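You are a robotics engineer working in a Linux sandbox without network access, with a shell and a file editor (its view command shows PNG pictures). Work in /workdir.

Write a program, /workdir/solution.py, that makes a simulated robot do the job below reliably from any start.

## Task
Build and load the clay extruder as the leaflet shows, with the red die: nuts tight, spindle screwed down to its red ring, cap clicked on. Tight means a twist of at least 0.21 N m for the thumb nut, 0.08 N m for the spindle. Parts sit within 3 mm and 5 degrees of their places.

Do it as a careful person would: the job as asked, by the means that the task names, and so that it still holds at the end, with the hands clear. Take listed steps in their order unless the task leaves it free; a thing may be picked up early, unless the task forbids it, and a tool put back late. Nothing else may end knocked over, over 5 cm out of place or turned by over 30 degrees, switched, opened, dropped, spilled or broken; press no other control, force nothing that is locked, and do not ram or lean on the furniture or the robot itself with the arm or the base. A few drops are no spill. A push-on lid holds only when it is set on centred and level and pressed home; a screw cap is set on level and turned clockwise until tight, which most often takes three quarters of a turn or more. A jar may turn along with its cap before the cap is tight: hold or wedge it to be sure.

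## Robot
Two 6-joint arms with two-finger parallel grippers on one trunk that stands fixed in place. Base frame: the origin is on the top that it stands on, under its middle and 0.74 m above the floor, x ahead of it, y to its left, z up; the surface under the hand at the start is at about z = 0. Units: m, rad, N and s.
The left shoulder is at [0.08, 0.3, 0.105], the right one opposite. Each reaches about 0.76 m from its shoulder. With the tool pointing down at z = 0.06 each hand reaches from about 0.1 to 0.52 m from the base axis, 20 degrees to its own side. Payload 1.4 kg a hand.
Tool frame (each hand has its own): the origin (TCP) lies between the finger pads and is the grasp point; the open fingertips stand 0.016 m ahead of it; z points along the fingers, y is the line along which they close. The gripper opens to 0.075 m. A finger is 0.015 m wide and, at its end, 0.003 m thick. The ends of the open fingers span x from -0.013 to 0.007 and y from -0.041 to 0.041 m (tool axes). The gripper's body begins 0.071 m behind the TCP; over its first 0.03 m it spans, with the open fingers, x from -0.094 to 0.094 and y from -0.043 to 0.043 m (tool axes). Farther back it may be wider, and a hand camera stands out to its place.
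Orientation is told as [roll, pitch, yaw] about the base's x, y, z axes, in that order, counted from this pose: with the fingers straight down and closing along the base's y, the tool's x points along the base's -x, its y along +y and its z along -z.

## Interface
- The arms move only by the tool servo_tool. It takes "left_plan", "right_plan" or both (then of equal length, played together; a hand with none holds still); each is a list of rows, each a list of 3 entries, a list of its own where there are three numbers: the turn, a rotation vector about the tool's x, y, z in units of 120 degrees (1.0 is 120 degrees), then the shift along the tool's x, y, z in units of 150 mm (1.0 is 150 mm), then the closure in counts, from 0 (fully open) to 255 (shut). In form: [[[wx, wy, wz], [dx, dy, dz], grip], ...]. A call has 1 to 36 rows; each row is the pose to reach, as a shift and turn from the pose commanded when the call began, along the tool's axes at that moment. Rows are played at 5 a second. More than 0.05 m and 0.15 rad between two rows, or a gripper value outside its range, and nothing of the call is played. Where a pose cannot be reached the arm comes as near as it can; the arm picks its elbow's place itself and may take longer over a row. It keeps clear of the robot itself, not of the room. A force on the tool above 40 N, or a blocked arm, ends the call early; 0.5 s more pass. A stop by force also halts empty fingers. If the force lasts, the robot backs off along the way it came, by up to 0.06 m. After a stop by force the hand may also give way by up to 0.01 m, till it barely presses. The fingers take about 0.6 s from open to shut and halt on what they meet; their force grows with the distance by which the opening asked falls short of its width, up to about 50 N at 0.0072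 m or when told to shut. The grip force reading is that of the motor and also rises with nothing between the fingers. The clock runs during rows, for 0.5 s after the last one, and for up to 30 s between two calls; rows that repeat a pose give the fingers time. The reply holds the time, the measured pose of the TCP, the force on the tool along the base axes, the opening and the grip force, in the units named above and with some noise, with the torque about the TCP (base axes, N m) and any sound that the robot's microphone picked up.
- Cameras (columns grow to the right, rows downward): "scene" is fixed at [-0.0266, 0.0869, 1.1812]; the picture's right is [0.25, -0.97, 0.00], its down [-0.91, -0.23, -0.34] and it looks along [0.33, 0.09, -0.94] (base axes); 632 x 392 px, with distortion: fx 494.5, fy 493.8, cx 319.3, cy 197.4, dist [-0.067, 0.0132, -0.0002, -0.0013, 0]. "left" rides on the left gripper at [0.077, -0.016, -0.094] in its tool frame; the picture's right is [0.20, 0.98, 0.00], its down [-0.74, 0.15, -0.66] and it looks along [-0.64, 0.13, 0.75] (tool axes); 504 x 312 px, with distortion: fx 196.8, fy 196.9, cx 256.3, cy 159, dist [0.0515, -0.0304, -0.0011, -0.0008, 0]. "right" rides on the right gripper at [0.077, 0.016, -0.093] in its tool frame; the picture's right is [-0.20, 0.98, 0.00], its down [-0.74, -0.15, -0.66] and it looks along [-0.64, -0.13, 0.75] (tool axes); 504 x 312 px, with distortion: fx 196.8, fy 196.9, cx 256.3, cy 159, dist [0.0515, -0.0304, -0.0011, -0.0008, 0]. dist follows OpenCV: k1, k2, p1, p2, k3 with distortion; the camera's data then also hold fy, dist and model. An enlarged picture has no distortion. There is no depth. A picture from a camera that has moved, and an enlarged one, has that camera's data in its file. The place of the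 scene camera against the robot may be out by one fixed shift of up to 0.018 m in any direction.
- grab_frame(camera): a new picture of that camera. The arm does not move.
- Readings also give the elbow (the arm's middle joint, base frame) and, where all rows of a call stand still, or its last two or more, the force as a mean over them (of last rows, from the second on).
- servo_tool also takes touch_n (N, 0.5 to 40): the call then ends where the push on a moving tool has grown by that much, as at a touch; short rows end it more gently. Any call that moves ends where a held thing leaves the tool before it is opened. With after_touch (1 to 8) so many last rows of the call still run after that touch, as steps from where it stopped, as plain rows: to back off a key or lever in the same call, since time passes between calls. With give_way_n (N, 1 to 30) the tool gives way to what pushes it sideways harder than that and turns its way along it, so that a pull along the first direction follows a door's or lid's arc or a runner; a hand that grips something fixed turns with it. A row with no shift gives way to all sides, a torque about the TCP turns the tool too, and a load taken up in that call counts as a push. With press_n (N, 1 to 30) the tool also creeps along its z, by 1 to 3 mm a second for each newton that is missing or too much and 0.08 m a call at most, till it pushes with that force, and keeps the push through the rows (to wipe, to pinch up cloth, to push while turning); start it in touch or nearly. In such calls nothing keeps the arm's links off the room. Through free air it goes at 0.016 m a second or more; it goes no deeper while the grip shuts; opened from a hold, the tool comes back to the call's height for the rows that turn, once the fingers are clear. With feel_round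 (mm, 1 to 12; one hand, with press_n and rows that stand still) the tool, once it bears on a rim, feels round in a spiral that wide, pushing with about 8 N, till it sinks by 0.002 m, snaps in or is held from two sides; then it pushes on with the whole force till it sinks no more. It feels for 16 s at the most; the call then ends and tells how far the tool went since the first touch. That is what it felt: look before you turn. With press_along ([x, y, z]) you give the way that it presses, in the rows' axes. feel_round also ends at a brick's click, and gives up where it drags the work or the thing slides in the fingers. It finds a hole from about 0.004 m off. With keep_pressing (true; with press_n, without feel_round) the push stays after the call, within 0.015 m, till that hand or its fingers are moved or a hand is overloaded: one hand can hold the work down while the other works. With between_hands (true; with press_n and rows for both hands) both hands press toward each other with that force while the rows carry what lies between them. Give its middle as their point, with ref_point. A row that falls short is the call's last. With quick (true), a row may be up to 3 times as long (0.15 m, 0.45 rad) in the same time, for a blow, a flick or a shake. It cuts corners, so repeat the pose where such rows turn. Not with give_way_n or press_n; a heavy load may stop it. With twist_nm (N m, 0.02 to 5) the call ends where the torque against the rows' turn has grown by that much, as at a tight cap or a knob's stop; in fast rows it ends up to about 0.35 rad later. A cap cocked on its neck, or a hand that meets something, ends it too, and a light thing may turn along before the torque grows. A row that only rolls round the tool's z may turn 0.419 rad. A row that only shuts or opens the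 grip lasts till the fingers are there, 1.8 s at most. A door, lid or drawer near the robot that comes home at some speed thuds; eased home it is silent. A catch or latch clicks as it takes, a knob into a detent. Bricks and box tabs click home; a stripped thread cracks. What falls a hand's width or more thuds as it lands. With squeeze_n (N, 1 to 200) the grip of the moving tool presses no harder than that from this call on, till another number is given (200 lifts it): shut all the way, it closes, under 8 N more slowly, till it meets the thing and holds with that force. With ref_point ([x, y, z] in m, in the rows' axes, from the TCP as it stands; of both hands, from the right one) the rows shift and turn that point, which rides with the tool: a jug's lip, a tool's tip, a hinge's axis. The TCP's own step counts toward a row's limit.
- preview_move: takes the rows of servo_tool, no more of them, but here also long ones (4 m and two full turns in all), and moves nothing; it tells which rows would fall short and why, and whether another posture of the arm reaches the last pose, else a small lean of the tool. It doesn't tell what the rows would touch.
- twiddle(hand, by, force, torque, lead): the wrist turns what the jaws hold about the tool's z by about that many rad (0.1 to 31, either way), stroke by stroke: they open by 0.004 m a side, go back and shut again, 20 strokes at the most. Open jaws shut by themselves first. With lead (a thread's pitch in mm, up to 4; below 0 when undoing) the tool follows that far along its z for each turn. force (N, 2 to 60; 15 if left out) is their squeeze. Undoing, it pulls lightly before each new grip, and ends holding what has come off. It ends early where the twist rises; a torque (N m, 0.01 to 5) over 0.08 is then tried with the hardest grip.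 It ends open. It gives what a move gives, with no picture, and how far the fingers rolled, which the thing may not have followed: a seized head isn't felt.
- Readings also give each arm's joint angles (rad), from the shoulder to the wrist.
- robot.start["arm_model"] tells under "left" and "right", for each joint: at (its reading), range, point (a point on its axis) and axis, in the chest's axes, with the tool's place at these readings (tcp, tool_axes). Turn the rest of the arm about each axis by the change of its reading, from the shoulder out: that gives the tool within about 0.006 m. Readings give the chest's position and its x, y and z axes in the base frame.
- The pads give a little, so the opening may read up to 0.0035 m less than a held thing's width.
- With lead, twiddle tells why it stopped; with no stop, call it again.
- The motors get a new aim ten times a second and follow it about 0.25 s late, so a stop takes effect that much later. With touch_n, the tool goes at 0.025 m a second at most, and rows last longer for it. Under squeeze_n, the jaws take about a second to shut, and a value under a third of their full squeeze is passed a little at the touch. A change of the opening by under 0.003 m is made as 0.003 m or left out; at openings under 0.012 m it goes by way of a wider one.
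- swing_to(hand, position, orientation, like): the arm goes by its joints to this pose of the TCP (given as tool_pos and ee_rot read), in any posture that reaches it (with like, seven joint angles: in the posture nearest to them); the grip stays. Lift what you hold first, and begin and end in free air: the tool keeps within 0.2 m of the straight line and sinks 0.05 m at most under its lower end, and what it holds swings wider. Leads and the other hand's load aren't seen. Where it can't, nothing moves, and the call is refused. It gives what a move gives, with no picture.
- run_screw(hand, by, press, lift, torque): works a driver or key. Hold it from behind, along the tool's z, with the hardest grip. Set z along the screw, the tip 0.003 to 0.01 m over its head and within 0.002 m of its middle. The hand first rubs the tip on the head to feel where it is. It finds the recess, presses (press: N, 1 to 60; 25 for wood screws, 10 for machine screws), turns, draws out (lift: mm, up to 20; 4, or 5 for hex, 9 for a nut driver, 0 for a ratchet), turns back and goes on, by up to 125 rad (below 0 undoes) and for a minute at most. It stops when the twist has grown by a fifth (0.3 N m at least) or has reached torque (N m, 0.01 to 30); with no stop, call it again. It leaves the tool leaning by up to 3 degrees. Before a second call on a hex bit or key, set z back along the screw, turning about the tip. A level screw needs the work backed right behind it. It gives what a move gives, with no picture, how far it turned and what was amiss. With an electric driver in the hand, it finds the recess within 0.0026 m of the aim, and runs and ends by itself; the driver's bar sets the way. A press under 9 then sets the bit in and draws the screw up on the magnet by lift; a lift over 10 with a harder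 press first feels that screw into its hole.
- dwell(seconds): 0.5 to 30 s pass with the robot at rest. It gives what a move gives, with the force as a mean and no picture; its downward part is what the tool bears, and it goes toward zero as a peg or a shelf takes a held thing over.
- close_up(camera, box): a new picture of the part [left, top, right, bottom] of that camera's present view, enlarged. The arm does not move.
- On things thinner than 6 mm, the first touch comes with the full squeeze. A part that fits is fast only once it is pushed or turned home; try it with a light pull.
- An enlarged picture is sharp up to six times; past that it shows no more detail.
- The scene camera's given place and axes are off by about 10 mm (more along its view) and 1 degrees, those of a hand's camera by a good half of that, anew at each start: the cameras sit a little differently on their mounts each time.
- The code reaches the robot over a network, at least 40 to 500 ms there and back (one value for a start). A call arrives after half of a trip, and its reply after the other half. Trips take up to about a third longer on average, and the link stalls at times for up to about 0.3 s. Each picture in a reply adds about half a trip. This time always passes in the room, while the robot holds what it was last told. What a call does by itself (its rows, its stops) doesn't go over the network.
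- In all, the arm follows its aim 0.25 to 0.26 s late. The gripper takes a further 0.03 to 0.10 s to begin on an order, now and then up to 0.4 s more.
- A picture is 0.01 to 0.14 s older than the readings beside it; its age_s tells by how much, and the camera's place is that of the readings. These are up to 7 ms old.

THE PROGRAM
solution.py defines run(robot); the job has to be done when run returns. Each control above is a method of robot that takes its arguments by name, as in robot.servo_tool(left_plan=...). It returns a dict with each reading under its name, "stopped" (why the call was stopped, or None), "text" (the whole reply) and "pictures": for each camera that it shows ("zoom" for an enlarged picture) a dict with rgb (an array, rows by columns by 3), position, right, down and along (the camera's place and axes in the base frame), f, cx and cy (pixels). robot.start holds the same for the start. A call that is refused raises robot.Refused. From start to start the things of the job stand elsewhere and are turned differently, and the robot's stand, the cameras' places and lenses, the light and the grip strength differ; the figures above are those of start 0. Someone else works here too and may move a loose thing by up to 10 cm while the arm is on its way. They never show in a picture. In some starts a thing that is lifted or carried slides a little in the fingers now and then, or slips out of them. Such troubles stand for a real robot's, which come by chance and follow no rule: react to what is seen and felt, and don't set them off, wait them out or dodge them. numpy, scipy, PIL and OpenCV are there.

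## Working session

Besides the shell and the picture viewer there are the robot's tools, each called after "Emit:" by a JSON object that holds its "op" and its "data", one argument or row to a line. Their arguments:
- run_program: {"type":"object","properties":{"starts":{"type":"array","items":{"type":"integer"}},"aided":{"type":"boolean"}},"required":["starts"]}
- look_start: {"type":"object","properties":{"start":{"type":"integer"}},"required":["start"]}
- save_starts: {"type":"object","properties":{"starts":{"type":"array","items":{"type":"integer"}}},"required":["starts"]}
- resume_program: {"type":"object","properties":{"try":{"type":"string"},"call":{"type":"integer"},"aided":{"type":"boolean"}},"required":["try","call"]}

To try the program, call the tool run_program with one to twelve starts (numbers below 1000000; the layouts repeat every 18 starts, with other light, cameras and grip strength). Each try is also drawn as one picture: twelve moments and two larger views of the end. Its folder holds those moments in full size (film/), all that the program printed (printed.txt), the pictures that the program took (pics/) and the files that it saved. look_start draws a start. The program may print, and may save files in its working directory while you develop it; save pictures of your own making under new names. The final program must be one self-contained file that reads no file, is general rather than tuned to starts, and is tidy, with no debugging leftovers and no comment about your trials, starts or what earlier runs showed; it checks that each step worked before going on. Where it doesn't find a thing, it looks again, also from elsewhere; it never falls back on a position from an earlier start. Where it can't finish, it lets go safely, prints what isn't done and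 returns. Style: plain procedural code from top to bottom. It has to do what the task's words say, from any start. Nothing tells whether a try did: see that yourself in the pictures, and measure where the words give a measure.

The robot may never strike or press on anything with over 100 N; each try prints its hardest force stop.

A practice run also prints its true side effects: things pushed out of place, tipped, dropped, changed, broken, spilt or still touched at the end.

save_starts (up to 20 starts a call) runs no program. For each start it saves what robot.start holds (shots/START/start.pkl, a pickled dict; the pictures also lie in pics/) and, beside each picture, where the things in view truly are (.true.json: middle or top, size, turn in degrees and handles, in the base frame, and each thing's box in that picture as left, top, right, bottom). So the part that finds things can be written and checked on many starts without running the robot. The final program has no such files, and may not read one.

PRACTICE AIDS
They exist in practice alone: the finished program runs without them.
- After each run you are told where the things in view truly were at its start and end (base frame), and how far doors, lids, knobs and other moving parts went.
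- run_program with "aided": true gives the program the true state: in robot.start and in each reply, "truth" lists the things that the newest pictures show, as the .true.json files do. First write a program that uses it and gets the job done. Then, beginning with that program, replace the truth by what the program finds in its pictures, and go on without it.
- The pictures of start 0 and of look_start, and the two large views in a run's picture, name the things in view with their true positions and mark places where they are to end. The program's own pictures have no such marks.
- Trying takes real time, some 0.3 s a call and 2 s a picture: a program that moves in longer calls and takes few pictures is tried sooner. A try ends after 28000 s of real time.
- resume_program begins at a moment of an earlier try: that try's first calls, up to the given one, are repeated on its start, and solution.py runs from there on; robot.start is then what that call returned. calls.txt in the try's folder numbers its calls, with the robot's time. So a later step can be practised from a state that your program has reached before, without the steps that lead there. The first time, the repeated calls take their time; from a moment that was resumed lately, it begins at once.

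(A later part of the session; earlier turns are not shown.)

```bash
cd /workdir && wc -l src/*.py && cat dev/t2.py && cat dev/harness.py && cat dev/t1.py && cat dev/log.py
```

```text
   63 src/1_geometry.py
   94 src/2_shapes.py
  154 src/3_fit.py
  123 src/4_arm.py
  129 src/5_motion.py
  252 src/6_find.py
  186 src/7_route.py
  115 src/8_calibrate.py
  156 src/9_grasp.py
  271 src/A_handle.py
   88 src/B_screw.py
  251 src/C_job.py
 1882 total
def tip_over(arm,kind):
    thing=loose(arm,kind)[0];overlook(arm,middle_of(thing));t='tipped '+kind
    grips=odd_grips(t)[0];grips=grips[grips[:,2,2]<0]
    grips=np.array([spin(2,y)@g for g in grips for y in ALL_ROUND[::2]]),np.repeat(grips,12,0),np.tile(ALL_ROUND[::2],len(grips))
    old=TIPPED.pop(t);spots=free_spots(arm,t,thing);spots=spots[spots[:,0,3]>.15];TIPPED[t]=old
    ob=in_the_way(arm,thing);taking=pick_ease(arm,t,thing['pose']@grips[0],ob);best=[]
    for i in np.argsort(-taking)[:40:3]:
        l=pick_ease(arm,t,spots@grips[1][i],ob);best.append((min(l.max(),taking[i]),i,l.argmax()))
    r,i,k=max(best);print('tip',kind,r)
    thing['pose']=thing['pose']@spin(2,grips[2][i])
    h=hover_back(t);set_gap(arm,open_gap(t));goal=thing['pose']@grips[1][i]
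    travel(arm,joints_for(arm,goal@shift(z=-h)));check(arm,thing,.008);thing['pose']=shift(*thing['pose'][:3,3])@spin(2,heading(goal@inverse(grips[1][i])));goal=thing['pose']@grips[1][i]
    glide(arm,goal);settle(arm,goal,.001,5);set_gap(arm,0,squeeze_n=GRIPS[t][3]);arm['held']=dict(kind=t,pose=inverse(tool_now(arm))@thing['pose']);forget(arm,thing)
    glide(arm,shift(z=.025)@tool_now(arm));goal=spots[k]@grips[1][i]
    travel(arm,joints_for(arm,shift(z=.025)@goal));glide(arm,shift(z=.001)@goal);set_gap(arm,.075);glide(arm,tool_now(arm)@shift(z=-.05))
    arm['held']=dict(kind=kind,pose=np.eye(4));look(arm,arm['hand']);print('TIPPED',kind,mm(spots[k]),np.degrees(heading(spots[k]@inverse(LYING[t]))),_truth(arm,kind))
def right_it(arm,kind):
    arm['fallen'].add(kind);arm['held']=None;overlook(arm,tool_now(arm)[:3,3]+.05*tool_now(arm)[:3,2])
    for _ in range(4):
        search(arm,kind,COUNTS[kind]);T=[t for t in loose(arm,kind) if t['kind'] in TIPPED]
        if not T: return print('no tipped',kind)
        overlook(arm,middle_of(T[0]))
        if not is_listed(arm,T[0]): continue
        thing,grip,spot=choose_move(arm,T[0],None)
        if grasp(arm,thing,grip): lay_down(arm,spot@grip)
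def run(robot):
    arm=load(robot,'051_start47/state_02.pkl');anchor(arm)
    for kind in ('barrel','cap','nut','slug','piston'):
        try:
            tip_over(arm,kind);right_it(arm,kind)
        except Setback as s: print('SETBACK',s);set_gap(arm,.075);arm['held']=None
run=guarded(run)
import pickle,time,os,traceback
np.set_printoptions(precision=1,suppress=True,linewidth=200)
def save(arm,name):
    call(arm,'dwell',seconds=.5)
    pickle.dump({k:v for k,v in arm.items() if k!='robot'},open(f'state_{name}.pkl','wb'));print('== saved',name,'t',arm['reply']['time'])
def load(robot,path):
    arm=pickle.load(open('/workdir/runs/'+path,'rb'));arm.update(robot=robot,reply=robot.start);arm.setdefault('fallen',set());return arm
def mm(T): return (T[:3,3]*1e3).round(1)
def off(T,G): return np.r_[(T-G)[:3,3]*1e3,np.degrees(rotvec(T@inverse(G)))].round(1)
ARMS=[]
_new_arm=new_arm
def new_arm(*a):
    ARMS.append(_new_arm(*a));return ARMS[-1]
_load=load
def load(*a):
    ARMS.append(_load(*a));return ARMS[-1]
def guarded(f):
    def run(robot):
        try: f(robot)
        except Exception:
            print(''.join(traceback.format_exc().splitlines(True)[-9:]))
            for arm in ARMS:
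                if 'stand' in arm: pickle.dump({k:v for k,v in arm.items() if k!='robot'},open('state_crash.pkl','wb'))
    return run
import builtins
def print(*a,**k):
    with open('log.txt','a') as f: builtins.print(*a,**k,file=f)
_attempt=attempt
def attempt(arm,step,*a):
    def logged(arm):
        try: return step(arm)
        except Setback:
            print('  at',' < '.join(f.name for f in traceback.extract_tb(sys.exc_info()[2])[:0:-1] if f.name!='new'),'t',arm['reply']['time']);raise
    print('#',step.__name__,arm['reply']['time']);r=_attempt(arm,logged,*a)
    N.append(1);pickle.dump({k:v for k,v in arm.items() if k!='robot'},open('state_%02d.pkl'%len(N),'wb'));return r
N=[]
import sys
run=guarded(run)
def _wrap(name,after):
    old=globals()[name]
    def new(*a,**k):
        t=a[0]['reply']['time'];r=old(*a,**k);after(r,t,*a,**k);return r
    globals()[name]=new
def _truth(arm,kind,cam=None):
    names=dict(die='strap die',barrel='extruder barrel',slug='clay slug',handle='wing handle',nut='thumb nut',cap='lock cap')
    return [(t['centre'],t['yaw'],t['tilt']) for t in LAST.get('truth',[]) if t['name']==names.get(kind,kind)]
LAST={};FITS=[]
_look=look
def look(arm,camera,*a,**k):
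    r=arm['robot'];old=r.close_up
    class P:
        def close_up(s,**k):
            z=old(**k);LAST.clear();LAST.update(z);return z
    v=_look(dict(arm,robot=P()),camera,*a,**k);LAST['view']=v;return v
def _pic(f,tag):
    v=LAST['view'];im=np.ascontiguousarray(v['smooth'].astype(np.uint8))
    if 'points' in f:
        for p,g in zip(pixels(v,apply(f['pose'],f['points'])),f['good']): cv2.circle(im,tuple(int(round(x)) for x in p),1,(0,255,0) if g else (255,0,255),-1)
    cv2.imwrite('fit_%03d_%s.png'%(len(FITS),tag),im[:,:,::-1]);FITS.append(1)
def _mh(f,t,arm):
    h=arm['held'];P=h['pose'];c=apply(P,[0,0,GRIPS[h['kind']][1]/1000])*1e3
    print('  held %.0f'%t,h['kind'],'gap %.1f'%(reading(arm,'finger_gap')*1e3),'fit %.2f/%d'%(f['score'],f['count']),c,'lean %.1f side %.1f'%(np.degrees(np.arctan2(-P[0,2],-P[2,2])),np.degrees(P[1,2])),_truth(arm,h['kind'])[:1] or '');_pic(f,h['kind'])
_wrap('measure_held',_mh)
def _ss(r,t,arm,guide,point): print('  guide',guide['kind'],r[0]*1e3,'%.2f/%d'%(r[1]['score'],r[1]['count']));_pic(r[1],'guide')
_wrap('seen_shift',_ss)
_wrap('grasp',lambda r,t,arm,th,g:print('  grasp %.0f'%t,th['kind'],r,'lean %.0f'%np.degrees(np.arccos(-g[2,2])),mm(th['pose']),'at %.0f yaw %.0f'%(1e3*apply(g,[0,0,.011])[0],np.degrees(np.arctan2(-g[0,1],g[1,1]))),'FAINT'*bool(th.get('faint')),'gap %.1f'%(reading(arm,'finger_gap')*1e3)))
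_wrap('choose_detour',lambda r,t,arm,th,*a:print('  detour',th['kind'],'room %.1f'%(r[0]*1e3),'lean %.0f'%np.degrees(np.arccos(-r[1][2,2])),mm(r[2])))
_ih=is_holding
def is_holding(arm):
    r=_ih(arm)
    if not r: print('  NOT HOLDING',arm['held']['kind'],reading(arm,'finger_gap'))
    return r
_wrap('lay_down',lambda r,t,arm,g:print('  laid',mm(g)))
_wrap('check',lambda r,t,arm,th,*d:r or print('  not seen',th['kind'],'kept' if any(x is th for x in arm['things']) else 'FORGOTTEN'))
_lower=lower
def lower(arm,goal):
    global glide
    old=glide;out=[]
    def glide(a,g,*p,**k):
        out.append('%s'%off(tool_now(a),goal)[:3]);r=old(a,g,*p,**k);out.append('>%.0f'%((g-goal)[2,3]*1e3)+(' '+r if r else ''));return r
    try: return _lower(arm,goal)
    finally:
        glide=old;sg=(goal@arm['held']['pose']-goal@mount_of(arm))[:3,3] if arm['held'] else [1,0]
        print('  lower',arm['held'] and arm['held']['kind'],'n=%d'%sum(o.startswith('>%.0f'%(FREE[arm['held']['kind']][0]*1e3)) for o in out),'sight',apply(spin(2,-np.arctan2(sg[1],sg[0])),off(tool_now(arm),goal)[:3]),' '.join(out[2:40]),off(tool_now(arm),goal),reading(arm,'wrist_force'))
def _in(f,t,arm,thing,seat): kind=thing['kind'];print('  inspect',kind,off(f['pose'],seat),'%.2f/%d'%(f['score'],f['count']),_truth(arm,kind));_pic(f,'in_'+kind)
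_wrap('inspect',_in)
_wrap('bore_lightness',lambda r,t,arm:print('  bore %.2f'%r))
def _st(r,t,arm,thread):
    print('%.0f%s'%(np.degrees(r[0]),'' if not r[1] else '!' if 'torque' in r[1] else '~' if 'left the' in r[1] else r[1]),end=' ')
    if 'truth' in arm['robot'].start:
        tq=reading(arm,'torque');look(arm,arm['hand'])
        T=sorted(_truth(arm,thread['kind']),key=lambda x:norm(np.array(x[0])-thread['pose'][:3,3]))[:1]
        with open('strokes.txt','a') as f: builtins.print(thread['kind'],'%.0f'%np.degrees(r[0]),(r[1] or '')[-90:].replace(' ','_') or '-',tq[2],*(T[0] if T else ['none']),file=f)
_wrap('stroke',_st)
_wrap('is_tight',lambda r,t,arm,th:print('[%s %.2f %.0f]'%(r,reading(arm,'torque')[2],np.degrees(th['yaws'][0]-heading(tool_now(arm)@inverse(th['grip'])))),end=' '))
_measure=measure
def measure(arm,camera,kind,guess,doubt,listed=None,give=0.):
    r=_measure(arm,camera,kind,guess,doubt,listed,give)
    if upright(kind) in arm['fallen'] and r[1]>.1: print('  fallen %.0f'%arm['reply']['time'],camera,kind,'listed'*bool(listed),'%.2f'%r[1],(middle_of(dict(kind=kind,pose=r[0]))*1e3).round(),'tilt %.0f'%np.degrees(np.arccos(np.clip(r[0][2,2],-1,1))),_truth(arm,upright(kind)) or '')
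    if listed:
        with open('checks.txt','a') as f: builtins.print('%.0f'%arm['reply']['time'],kind.replace(' ','_'),doubt,'%.2f'%r[1],*off(r[0],guess)[:3],file=f)
        if r[1]<.3 and LAST.get('view'):
            p,n,_=outline(LAST['view'],SHAPES[kind],r[0],[]);_pic(dict(pose=r[0],points=p,good=np.ones(len(p))),'check_%s_%02d'%(kind[:5],100*r[1]))
    return r
_wrap('ring_height',lambda r,t,arm:print('  ring %.1f'%(r*1e3),_truth(arm,'spindle')))
_call=call
def call(arm,control,**k):
    r=_call(arm,control,**k)
    if r.get('heard'): print('  HEARD',r['heard'],r['time'])
    if r.get('stopped') and 'twist_nm' not in k: print('  STOP',r['stopped'][:70],r['time'])
    return r
_follow=follow
def follow(arm,path,*a,**k):
    q0=motors(arm);t=arm['reply']['time'];r=_follow(arm,path,*a,**k)
    with open('moves.pkl','ab') as f: pickle.dump(dict(q0=q0,path=np.array(path),q1=motors(arm),aim=arm['aim'],held=arm['held'] and arm['held']['kind'],hand=arm['hand'],t=t,t1=arm['reply']['time'],k=k,r=r),f)
    return r
```

```bash
cd /workdir && cat src/1_geometry.py src/2_shapes.py src/3_fit.py
```

```text
"""Builds and loads the clay extruder.

The scene camera finds the parts and the hand camera calibrates the working arm on the stand. Each part is then
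measured by its outline, picked, measured again in the hand, set in its place by sight and touch, and checked.
Poses are 4 x 4 matrices in metres; the shapes of things are given in millimetres.
"""
import cv2
import numpy as np
from numpy.linalg import inv as inverse, norm
from scipy.ndimage import gaussian_filter1d
from scipy.optimize import least_squares
from scipy.sparse.csgraph import dijkstra
from scipy.spatial import ConvexHull
from scipy.spatial.transform import Rotation


class Setback(Exception):
    """A step did not work; the text says what was seen or felt."""


# ---------------------------------------------------------------- poses

def shift(x=0., y=0., z=0.):
    pose = np.eye(4)
    pose[:3, 3] = x, y, z
    return pose


def spin(axis, angle):
    """Turns about the x, y or z axis (0, 1, 2) for one angle or an array of them."""
    pose = np.zeros(np.shape(angle) + (4, 4)) + np.eye(4)
    i, j = (axis + 1) % 3, (axis + 2) % 3
    pose[..., i, i] = pose[..., j, j] = np.cos(angle)
    pose[..., j, i] = np.sin(angle)
    pose[..., i, j] = -np.sin(angle)
    return pose


def frame(position=(0, 0, 0), turn=(0, 0, 0)):
    pose = shift(*position)
    pose[:3, :3] = Rotation.from_rotvec(turn).as_matrix()
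    return pose


def rotvec(pose):
    return Rotation.from_matrix(pose[..., :3, :3].reshape(-1, 3, 3)).as_rotvec().reshape(pose.shape[:-2] + (3,))


def apply(pose, points):
    return np.asarray(points, float) @ pose[:3, :3].T + pose[:3, 3]


def nudged(pose, change, pivot):
    """The pose shifted by change[:3] and turned by change[3:] about the pivot."""
    return frame(pivot + change[:3], change[3:]) @ shift(*-pivot) @ pose


def heading(pose):
    return np.arctan2(pose[1, 0], pose[0, 0])


def wrapped(angle, period=2 * np.pi):
    return (angle + period / 2) % period - period / 2
# ---------------------------------------------------------------- shapes

COLOURS = dict(table=(190, 165, 125), red=(182, 74, 58), steel=(150, 146, 140), mirror=(140, 126, 106),
               clay=(125, 116, 104), white=(200, 193, 175), blue=(60, 90, 101), black=(60, 60, 58),
               brass=(150, 112, 33), orange=(215, 125, 55), hole=(70, 60, 48), finger=(50, 48, 45),
               green=(55, 140, 80), yellow=(215, 180, 50), wood=(175, 135, 85))


def solid(colour, points, radius=0.):
    """A convex solid. For clearances it counts as its bounding box with corners of that radius."""
    points = np.array(points, float) / 1000
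    hull, low, high = ConvexHull(points), points.min(0), points.max(0)
    return dict(colour=colour, points=points[hull.vertices], planes=np.unique(hull.equations.round(6), axis=0),
                middle=(low + high) / 2, half=(high - low) / 2, radius=radius / 1000)


def lathe(colour, profile, x=0, y=0, sides=36, phase=0):
    """Solid of revolution from (radius, height) pairs."""
    angles = np.arange(sides) * 2 * np.pi / sides + phase
    return solid(colour, [(x + r * np.cos(a), y + r * np.sin(a), z) for r, z in profile for a in angles], max(profile)[0])


def rod(colour, radius, low, high, x=0, y=0, bevel=0, foot=0):
    return lathe(colour, [(radius - foot, low), (radius, low + foot), (radius, high - bevel), (radius - bevel, high)], x, y)


def disc(colour, radius, height, x=0, y=0, sides=36, phase=0):
    return lathe(colour, [(radius, height - .1), (radius, height + .05)], x, y, sides, phase)


def slab(colour, half_x, half_y, low, high, bevel=0):
    return solid(colour, [(i * (half_x - cut), j * (half_y - cut), z) for i in (-1, 1) for j in (-1, 1)
                          for cut, z in ((0, low), (0, high - bevel), (bevel, high))])


def die_shape(colour):
    return [rod(colour, 28, 0, 10, bevel=1), rod(colour, 22.5, 10, 16, bevel=1.5)]


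def post_shape(y):
    return [rod('blue', 11, 5.5, 39.5, 0, y), rod('mirror', 7.5, 50.3, 166.7, 0, y), disc('steel', 7.5, 166.7, 0, y),
            rod('steel', 4, 166.7, 196.7, 0, y, bevel=1.3)] + [disc('steel', 6.6, 11.7, x, y * 1.332, 6, np.pi / 6) for x in (-42, 42)]


POST = .056
SHAPES = {
    'stand': [slab('blue', 55, 88, 0, 5.5), slab('blue', 37.8, 71.8, 39.5, 50.3)] + post_shape(56) + post_shape(-56),
    'die': die_shape('red'),
    'barrel': [rod('table', 28.5, 0, 84.9), disc('steel', 28.5, 85), disc('hole', 23.5, 85.05)],
    'tipped barrel': [rod('steel', 28.5, 0, 85)] + [disc('mirror', 28.5, z) for z in (0, 85.05)] + [disc('steel', 23.8, z) for z in (-.1, 85.15)],
    'slug': [rod('clay', 21, 0, 30, bevel=3, foot=3)],
    'piston': [rod('white', 22.6, 0, 18), rod('steel', 11, 18, 36, bevel=1.5)],
    'crosshead': [slab('blue', 73, 16, 0, 14, bevel=1), disc('hole', 6.2, 14)] + [disc('hole', 4.7, 14, x) for x in (-56, 56)],
    'nut': [rod('brass', 14.7, 4.5, 16), rod('brass', 8.5, 0, 4.5)],
    'spindle': [rod('steel', 6, 18, 58), rod('steel', 6, -1, 14, foot=1.5), rod('red', 6.1, 14, 18), rod('steel', 14, 58, 72),
                rod('steel', 6, 72, 91), rod('steel', 4, 91, 101, bevel=1)],
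    'handle': [rod('black', 14, 0, 18), slab('black', 52, 5.8, 2.3, 16)] + [rod('black', 9.9, 0, 18, x, 0, 2, 2) for x in (-52, 52)],
    'cap': [rod('orange', 11, 0, 17, bevel=2.5)],
    'green die': die_shape('green'),
    'yellow die': die_shape('yellow'),
    'block': [slab('wood', 35, 35, 0, 34), disc('hole', 6.5, 34)],
    'bag': [slab('clay', 70, 120, 0, 85, bevel=10)],
    'leaflet': [slab('white', 4, 215, 0, 325)]}
FINGER = [(16, -6, 6, 2.5), (-11, -28, 6, 7), (-50, -60, 5, 25), (-70, -90, 5, 25)]  # z, x from, x to, thickness
# A part that has fallen on its side counts as a kind of its own until it is stood up again.
TIPPED = {'tipped ' + kind: kind for kind in ('barrel', 'slug', 'piston', 'nut', 'cap')}
SHAPES = {**{tipped: SHAPES[kind] for tipped, kind in TIPPED.items()}, **SHAPES}
LYING = {kind: shift(z=height / 1000) @ spin(1, np.radians(tilt)) @ shift(z=-middle / 1000) for kind, height, tilt, middle in (
    ('spindle', 12.5, 82, 50.5), ('tipped barrel', 28.5, 90, 42.5), ('tipped slug', 21, 90, 15), ('tipped piston', 22.6, 90, 18),
    ('tipped nut', 14.7, 90, 8), ('tipped cap', 11, 90, 8.5))}
SYMMETRY = dict(dict.fromkeys(LYING, 2 * np.pi), stand=np.pi, crosshead=np.pi, handle=np.pi, block=np.pi / 2, bag=np.pi)


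def upright(kind):
    return TIPPED.get(kind, kind)


def corners(shape):
    return np.vstack([part['points'] for part in shape])


def middle_of(thing):
    points = corners(SHAPES[thing['kind']])
    return apply(thing['pose'], (points.min(0) + points.max(0)) / 2)


def height_of(kind):
    return corners(SHAPES[kind])[:, 2].max()


def hand_shape(gap):
    body = solid('finger', [(x, y, z) for x in (-94, 8) for y in (-55, 55) for z in (-101, -70)])
    return [body] + [solid('finger', [(x, side * (500 * gap + y), z) for z, low, high, thick in section for x in (low, high)
                                      for y in (.3, thick)]) for side in (-1, 1) for section in (FINGER[:2], FINGER[1:])]
# ---------------------------------------------------------------- fitting outlines to pictures

def tint(rgb):
    """Two chroma channels and a weak lightness channel; their differences do not depend on the light."""
    return np.log(np.asarray(rgb, np.float32) + 10) @ np.array([[1, 0, .1], [-1, -1, .1], [0, 1, .1]], np.float32)


TINTS = {name: tint(rgb) for name, rgb in COLOURS.items()}


def axes_of(picture):
    pose = shift(*picture['position'])
    pose[:3, :3] = Rotation.from_matrix(np.array([picture[axis] for axis in ('right', 'down', 'along')]).T).as_matrix()
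    return pose


def make_view(picture, pose):
    smooth = cv2.GaussianBlur(np.asarray(picture['rgb'], np.float32), (0, 0), 1.)
    return dict(smooth=smooth, tint=tint(smooth), pose=pose, f=picture['f'], centre=np.array([picture['cx'], picture['cy']]),
                size=np.array(smooth.shape[1::-1]))


def pixels(view, points):
    local = apply(inverse(view['pose']), points)
    return view['centre'] + view['f'] * local[..., :2] / np.maximum(local[..., 2:], 1e-3)


def rays(view, pixel):
    flat = (np.asarray(pixel, float) - view['centre']) / view['f']
    return np.concatenate([flat, np.ones_like(flat[..., :1])], -1) @ view['pose'][:3, :3].T


def first_hit(view, pixel, bodies):
    """Depth and colour name of what the bodies (solids, pose) show at these pixels."""
    depth = np.full(len(pixel), np.inf)
    colour = np.full(len(pixel), 'table', dtype=object)
    way = rays(view, pixel)
    for solids, pose in bodies:
        eye, local = apply(inverse(pose), view['pose'][:3, 3]), way @ pose[:3, :3]
        for part in solids:
            slope = local @ part['planes'][:, :3].T
            reach = -(part['planes'] @ np.append(eye, 1)) / np.where(slope == 0, 1e-12, slope)
            enter = np.where(slope < 0, reach, 0).max(1)
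            hit = (enter < np.where(slope >= 0, reach, np.inf).min(1)) & (enter < depth)
            depth[hit], colour[hit] = enter[hit], part['colour']
    return depth, colour


def outline(view, solids, pose, others, spacing=4):
    """Visible outline points of a body, their normals in the picture and the step of tint across them."""
    points, normals, own = [], [], []
    for part in solids:
        if apply(inverse(view['pose']) @ pose, part['points'])[:, 2].min() < .01:
            continue
        flat = pixels(view, apply(pose, part['points']))
        loop = cv2.convexHull(flat.astype(np.float32), returnPoints=False)[:, 0]
        sides = flat[np.roll(loop, -1)] - flat[loop]
        ends = np.cumsum(norm(sides, axis=1))
        at = np.arange(spacing / 2, ends[-1], spacing)
        i = np.searchsorted(ends, at)
        length = norm(sides[i], axis=1)
        share = ((ends[i] - at) / length)[:, None]
        points.append(share * part['points'][loop[i]] + (1 - share) * part['points'][np.roll(loop, -1)[i]])
        normals.append(sides[i][:, ::-1] * [1, -1] / length[:, None])
        own += [part['colour']] * len(i)
    if not own:
        return np.zeros((0, 3)), np.zeros((0, 2)), np.zeros((0, 3))
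    points, normals, own = np.vstack(points), np.vstack(normals), np.array(own, dtype=object)
    flat = pixels(view, apply(pose, points))
    keep = ((flat > 6) & (flat < view['size'] - 7)).all(1)
    points, normals, own, flat = points[keep], normals[keep], own[keep], flat[keep]
    bodies = [(solids, pose)] + list(others)
    depth, inner = first_hit(view, flat - .3 * normals, bodies)
    _, outer = first_hit(view, flat + .3 * normals, bodies)
    _, deeper = first_hit(view, flat - 3 * normals, bodies)
    _, farther = first_hit(view, flat + 3 * normals, bodies)
    step = np.array([TINTS[a] - TINTS[b] for a, b in zip(inner, outer)]).reshape(-1, 3)
    keep = (inner == own) & (inner == deeper) & (outer == farther) & (norm(step, axis=1) > .13)
    keep &= depth > apply(inverse(view['pose']) @ pose, points)[:, 2] - .006
    return points[keep], normals[keep], step[keep]


def sample(image, pixel):
    pixel = pixel.astype(np.float32)
    return cv2.remap(image, pixel[..., 0], pixel[..., 1], cv2.INTER_LINEAR, borderMode=cv2.BORDER_REPLICATE)


def likeness(view, seen, step):
    """How well the seen steps of tint match the expected ones, 0 to 1. A lenient view gives some credit to any edge."""
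    size = norm(step, axis=-1)
    along = (seen * step).sum(-1) / size
    across = np.sqrt(np.maximum((seen ** 2).sum(-1) - along ** 2, 0))
    return np.clip((along - .6 * across) / (.6 * size), view.get('lenient', 0) * np.minimum(norm(seen, axis=-1) / .15, 1), 1)


def best_shift(view, flat, normals, step, reach):
    """The shift in the picture that lays an outline best on the edges there."""
    pick = slice(None, None, max(1, len(flat) // 120))
    flat, normals, step = flat[pick], normals[pick], step[pick]
    axis = np.linspace(-reach, reach, 2 * int(min(reach / 2, 25)) + 1)
    shifts = np.stack(np.meshgrid(axis, axis), -1).reshape(-1, 1, 2)
    gap = max(3, 1.2 * (axis[1] - axis[0]))
    seen = sample(view['tint'], flat - gap * normals + shifts) - sample(view['tint'], flat + gap * normals + shifts)
    score = likeness(view, seen, step).mean(1) - .03 * (shifts[:, 0] ** 2).sum(1) / reach ** 2
    return shifts[score.argmax(), 0], score.max()


def edges_near(view, flat, normals, step, reach):
    """Offsets along the normals to the edges within reach, and their likeness to the expected edge."""
    offsets = np.arange(-reach - 4, reach + 5)
    line = flat[:, None] + offsets[:, None] * normals[:, None]
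    colours, tints = sample(view['smooth'], line), sample(view['tint'], line)
    slope = norm(colours[:, 2:] - colours[:, :-2], axis=-1)
    before, here, after = slope[:, 2:-4], slope[:, 3:-3], slope[:, 4:-2]
    peak = (here > before) & (here >= after) & (here > 3)
    fine = .5 * (before - after) / np.minimum(before - 2 * here + after, -1e-6)
    seen = (tints[:, :-8] + tints[:, 2:-6] - tints[:, 6:-2] - tints[:, 8:]) / 2
    return offsets[4:-4] + np.clip(fine, -.5, .5), likeness(view, seen, step[:, None]) * peak


def fit(view, solids, guess, spread, others=(), search=0., pivot=None):
    """Pose of a body from its outline. spread: prior errors (3 shifts, 3 turns) or their covariance."""
    pivot = apply(guess, corners(solids).mean(0)) if pivot is None else pivot
    prior = inverse(np.diag(np.square(spread)) if np.ndim(spread) == 1 else spread)
    change, found = np.zeros(6), dict(pose=guess, score=0., count=0, weight=prior)
    distance = apply(inverse(view['pose']), pivot)[2]
    stages = [(14, (8, 6, 4, 3)), (6, (3, 2, 1.5)), (4, (1.5, 1.2, 1.2))]
    for stage, (reach, widths) in enumerate(stages):
        pose = nudged(guess, change, pivot)
        points, normals, step = outline(view, solids, pose, others)
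        if len(points) < 12:
            return found
        flat = pixels(view, apply(pose, points))
        if stage == 0 and search:
            flat = flat + best_shift(view, flat, normals, step, max(6, search * view['f'] / abs(distance)))[0]
        offsets, match = edges_near(view, flat, normals, step, reach)
        rows = np.arange(len(points))
        now = np.zeros(len(points))
        for width in widths:
            vote = match * np.exp(-.5 * ((offsets - now[:, None]) / width) ** 2)
            best = vote.argmax(1)
            weight = vote[rows, best] * (match[rows, best] > .15) / (2.5 * width ** 2)
            for _ in range(2):
                moved = [pixels(view, apply(nudged(guess, change + d, pivot), points)) for d in np.eye(7, 6, -1) * 1e-5]
                along = ((np.array(moved) - flat) * normals).sum(-1)
                slope = (along[1:] - along[0]).T / 1e-5
                total = slope.T @ (weight[:, None] * slope) + prior
                update = np.linalg.solve(total, slope.T @ (weight * (offsets[rows, best] - along[0])) - prior @ change)
                change = change + update
                now = along[0] + slope @ update
    miss = offsets[rows, best] - now
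    good = (match[rows, best] > .25) & (abs(miss) < 1.5)
    return dict(pose=nudged(guess, change, pivot), score=good.mean(), count=good.sum(), weight=total, change=change,
                points=points, normals=normals, good=good, seen=flat + offsets[rows, best][:, None] * normals, miss=miss)
```

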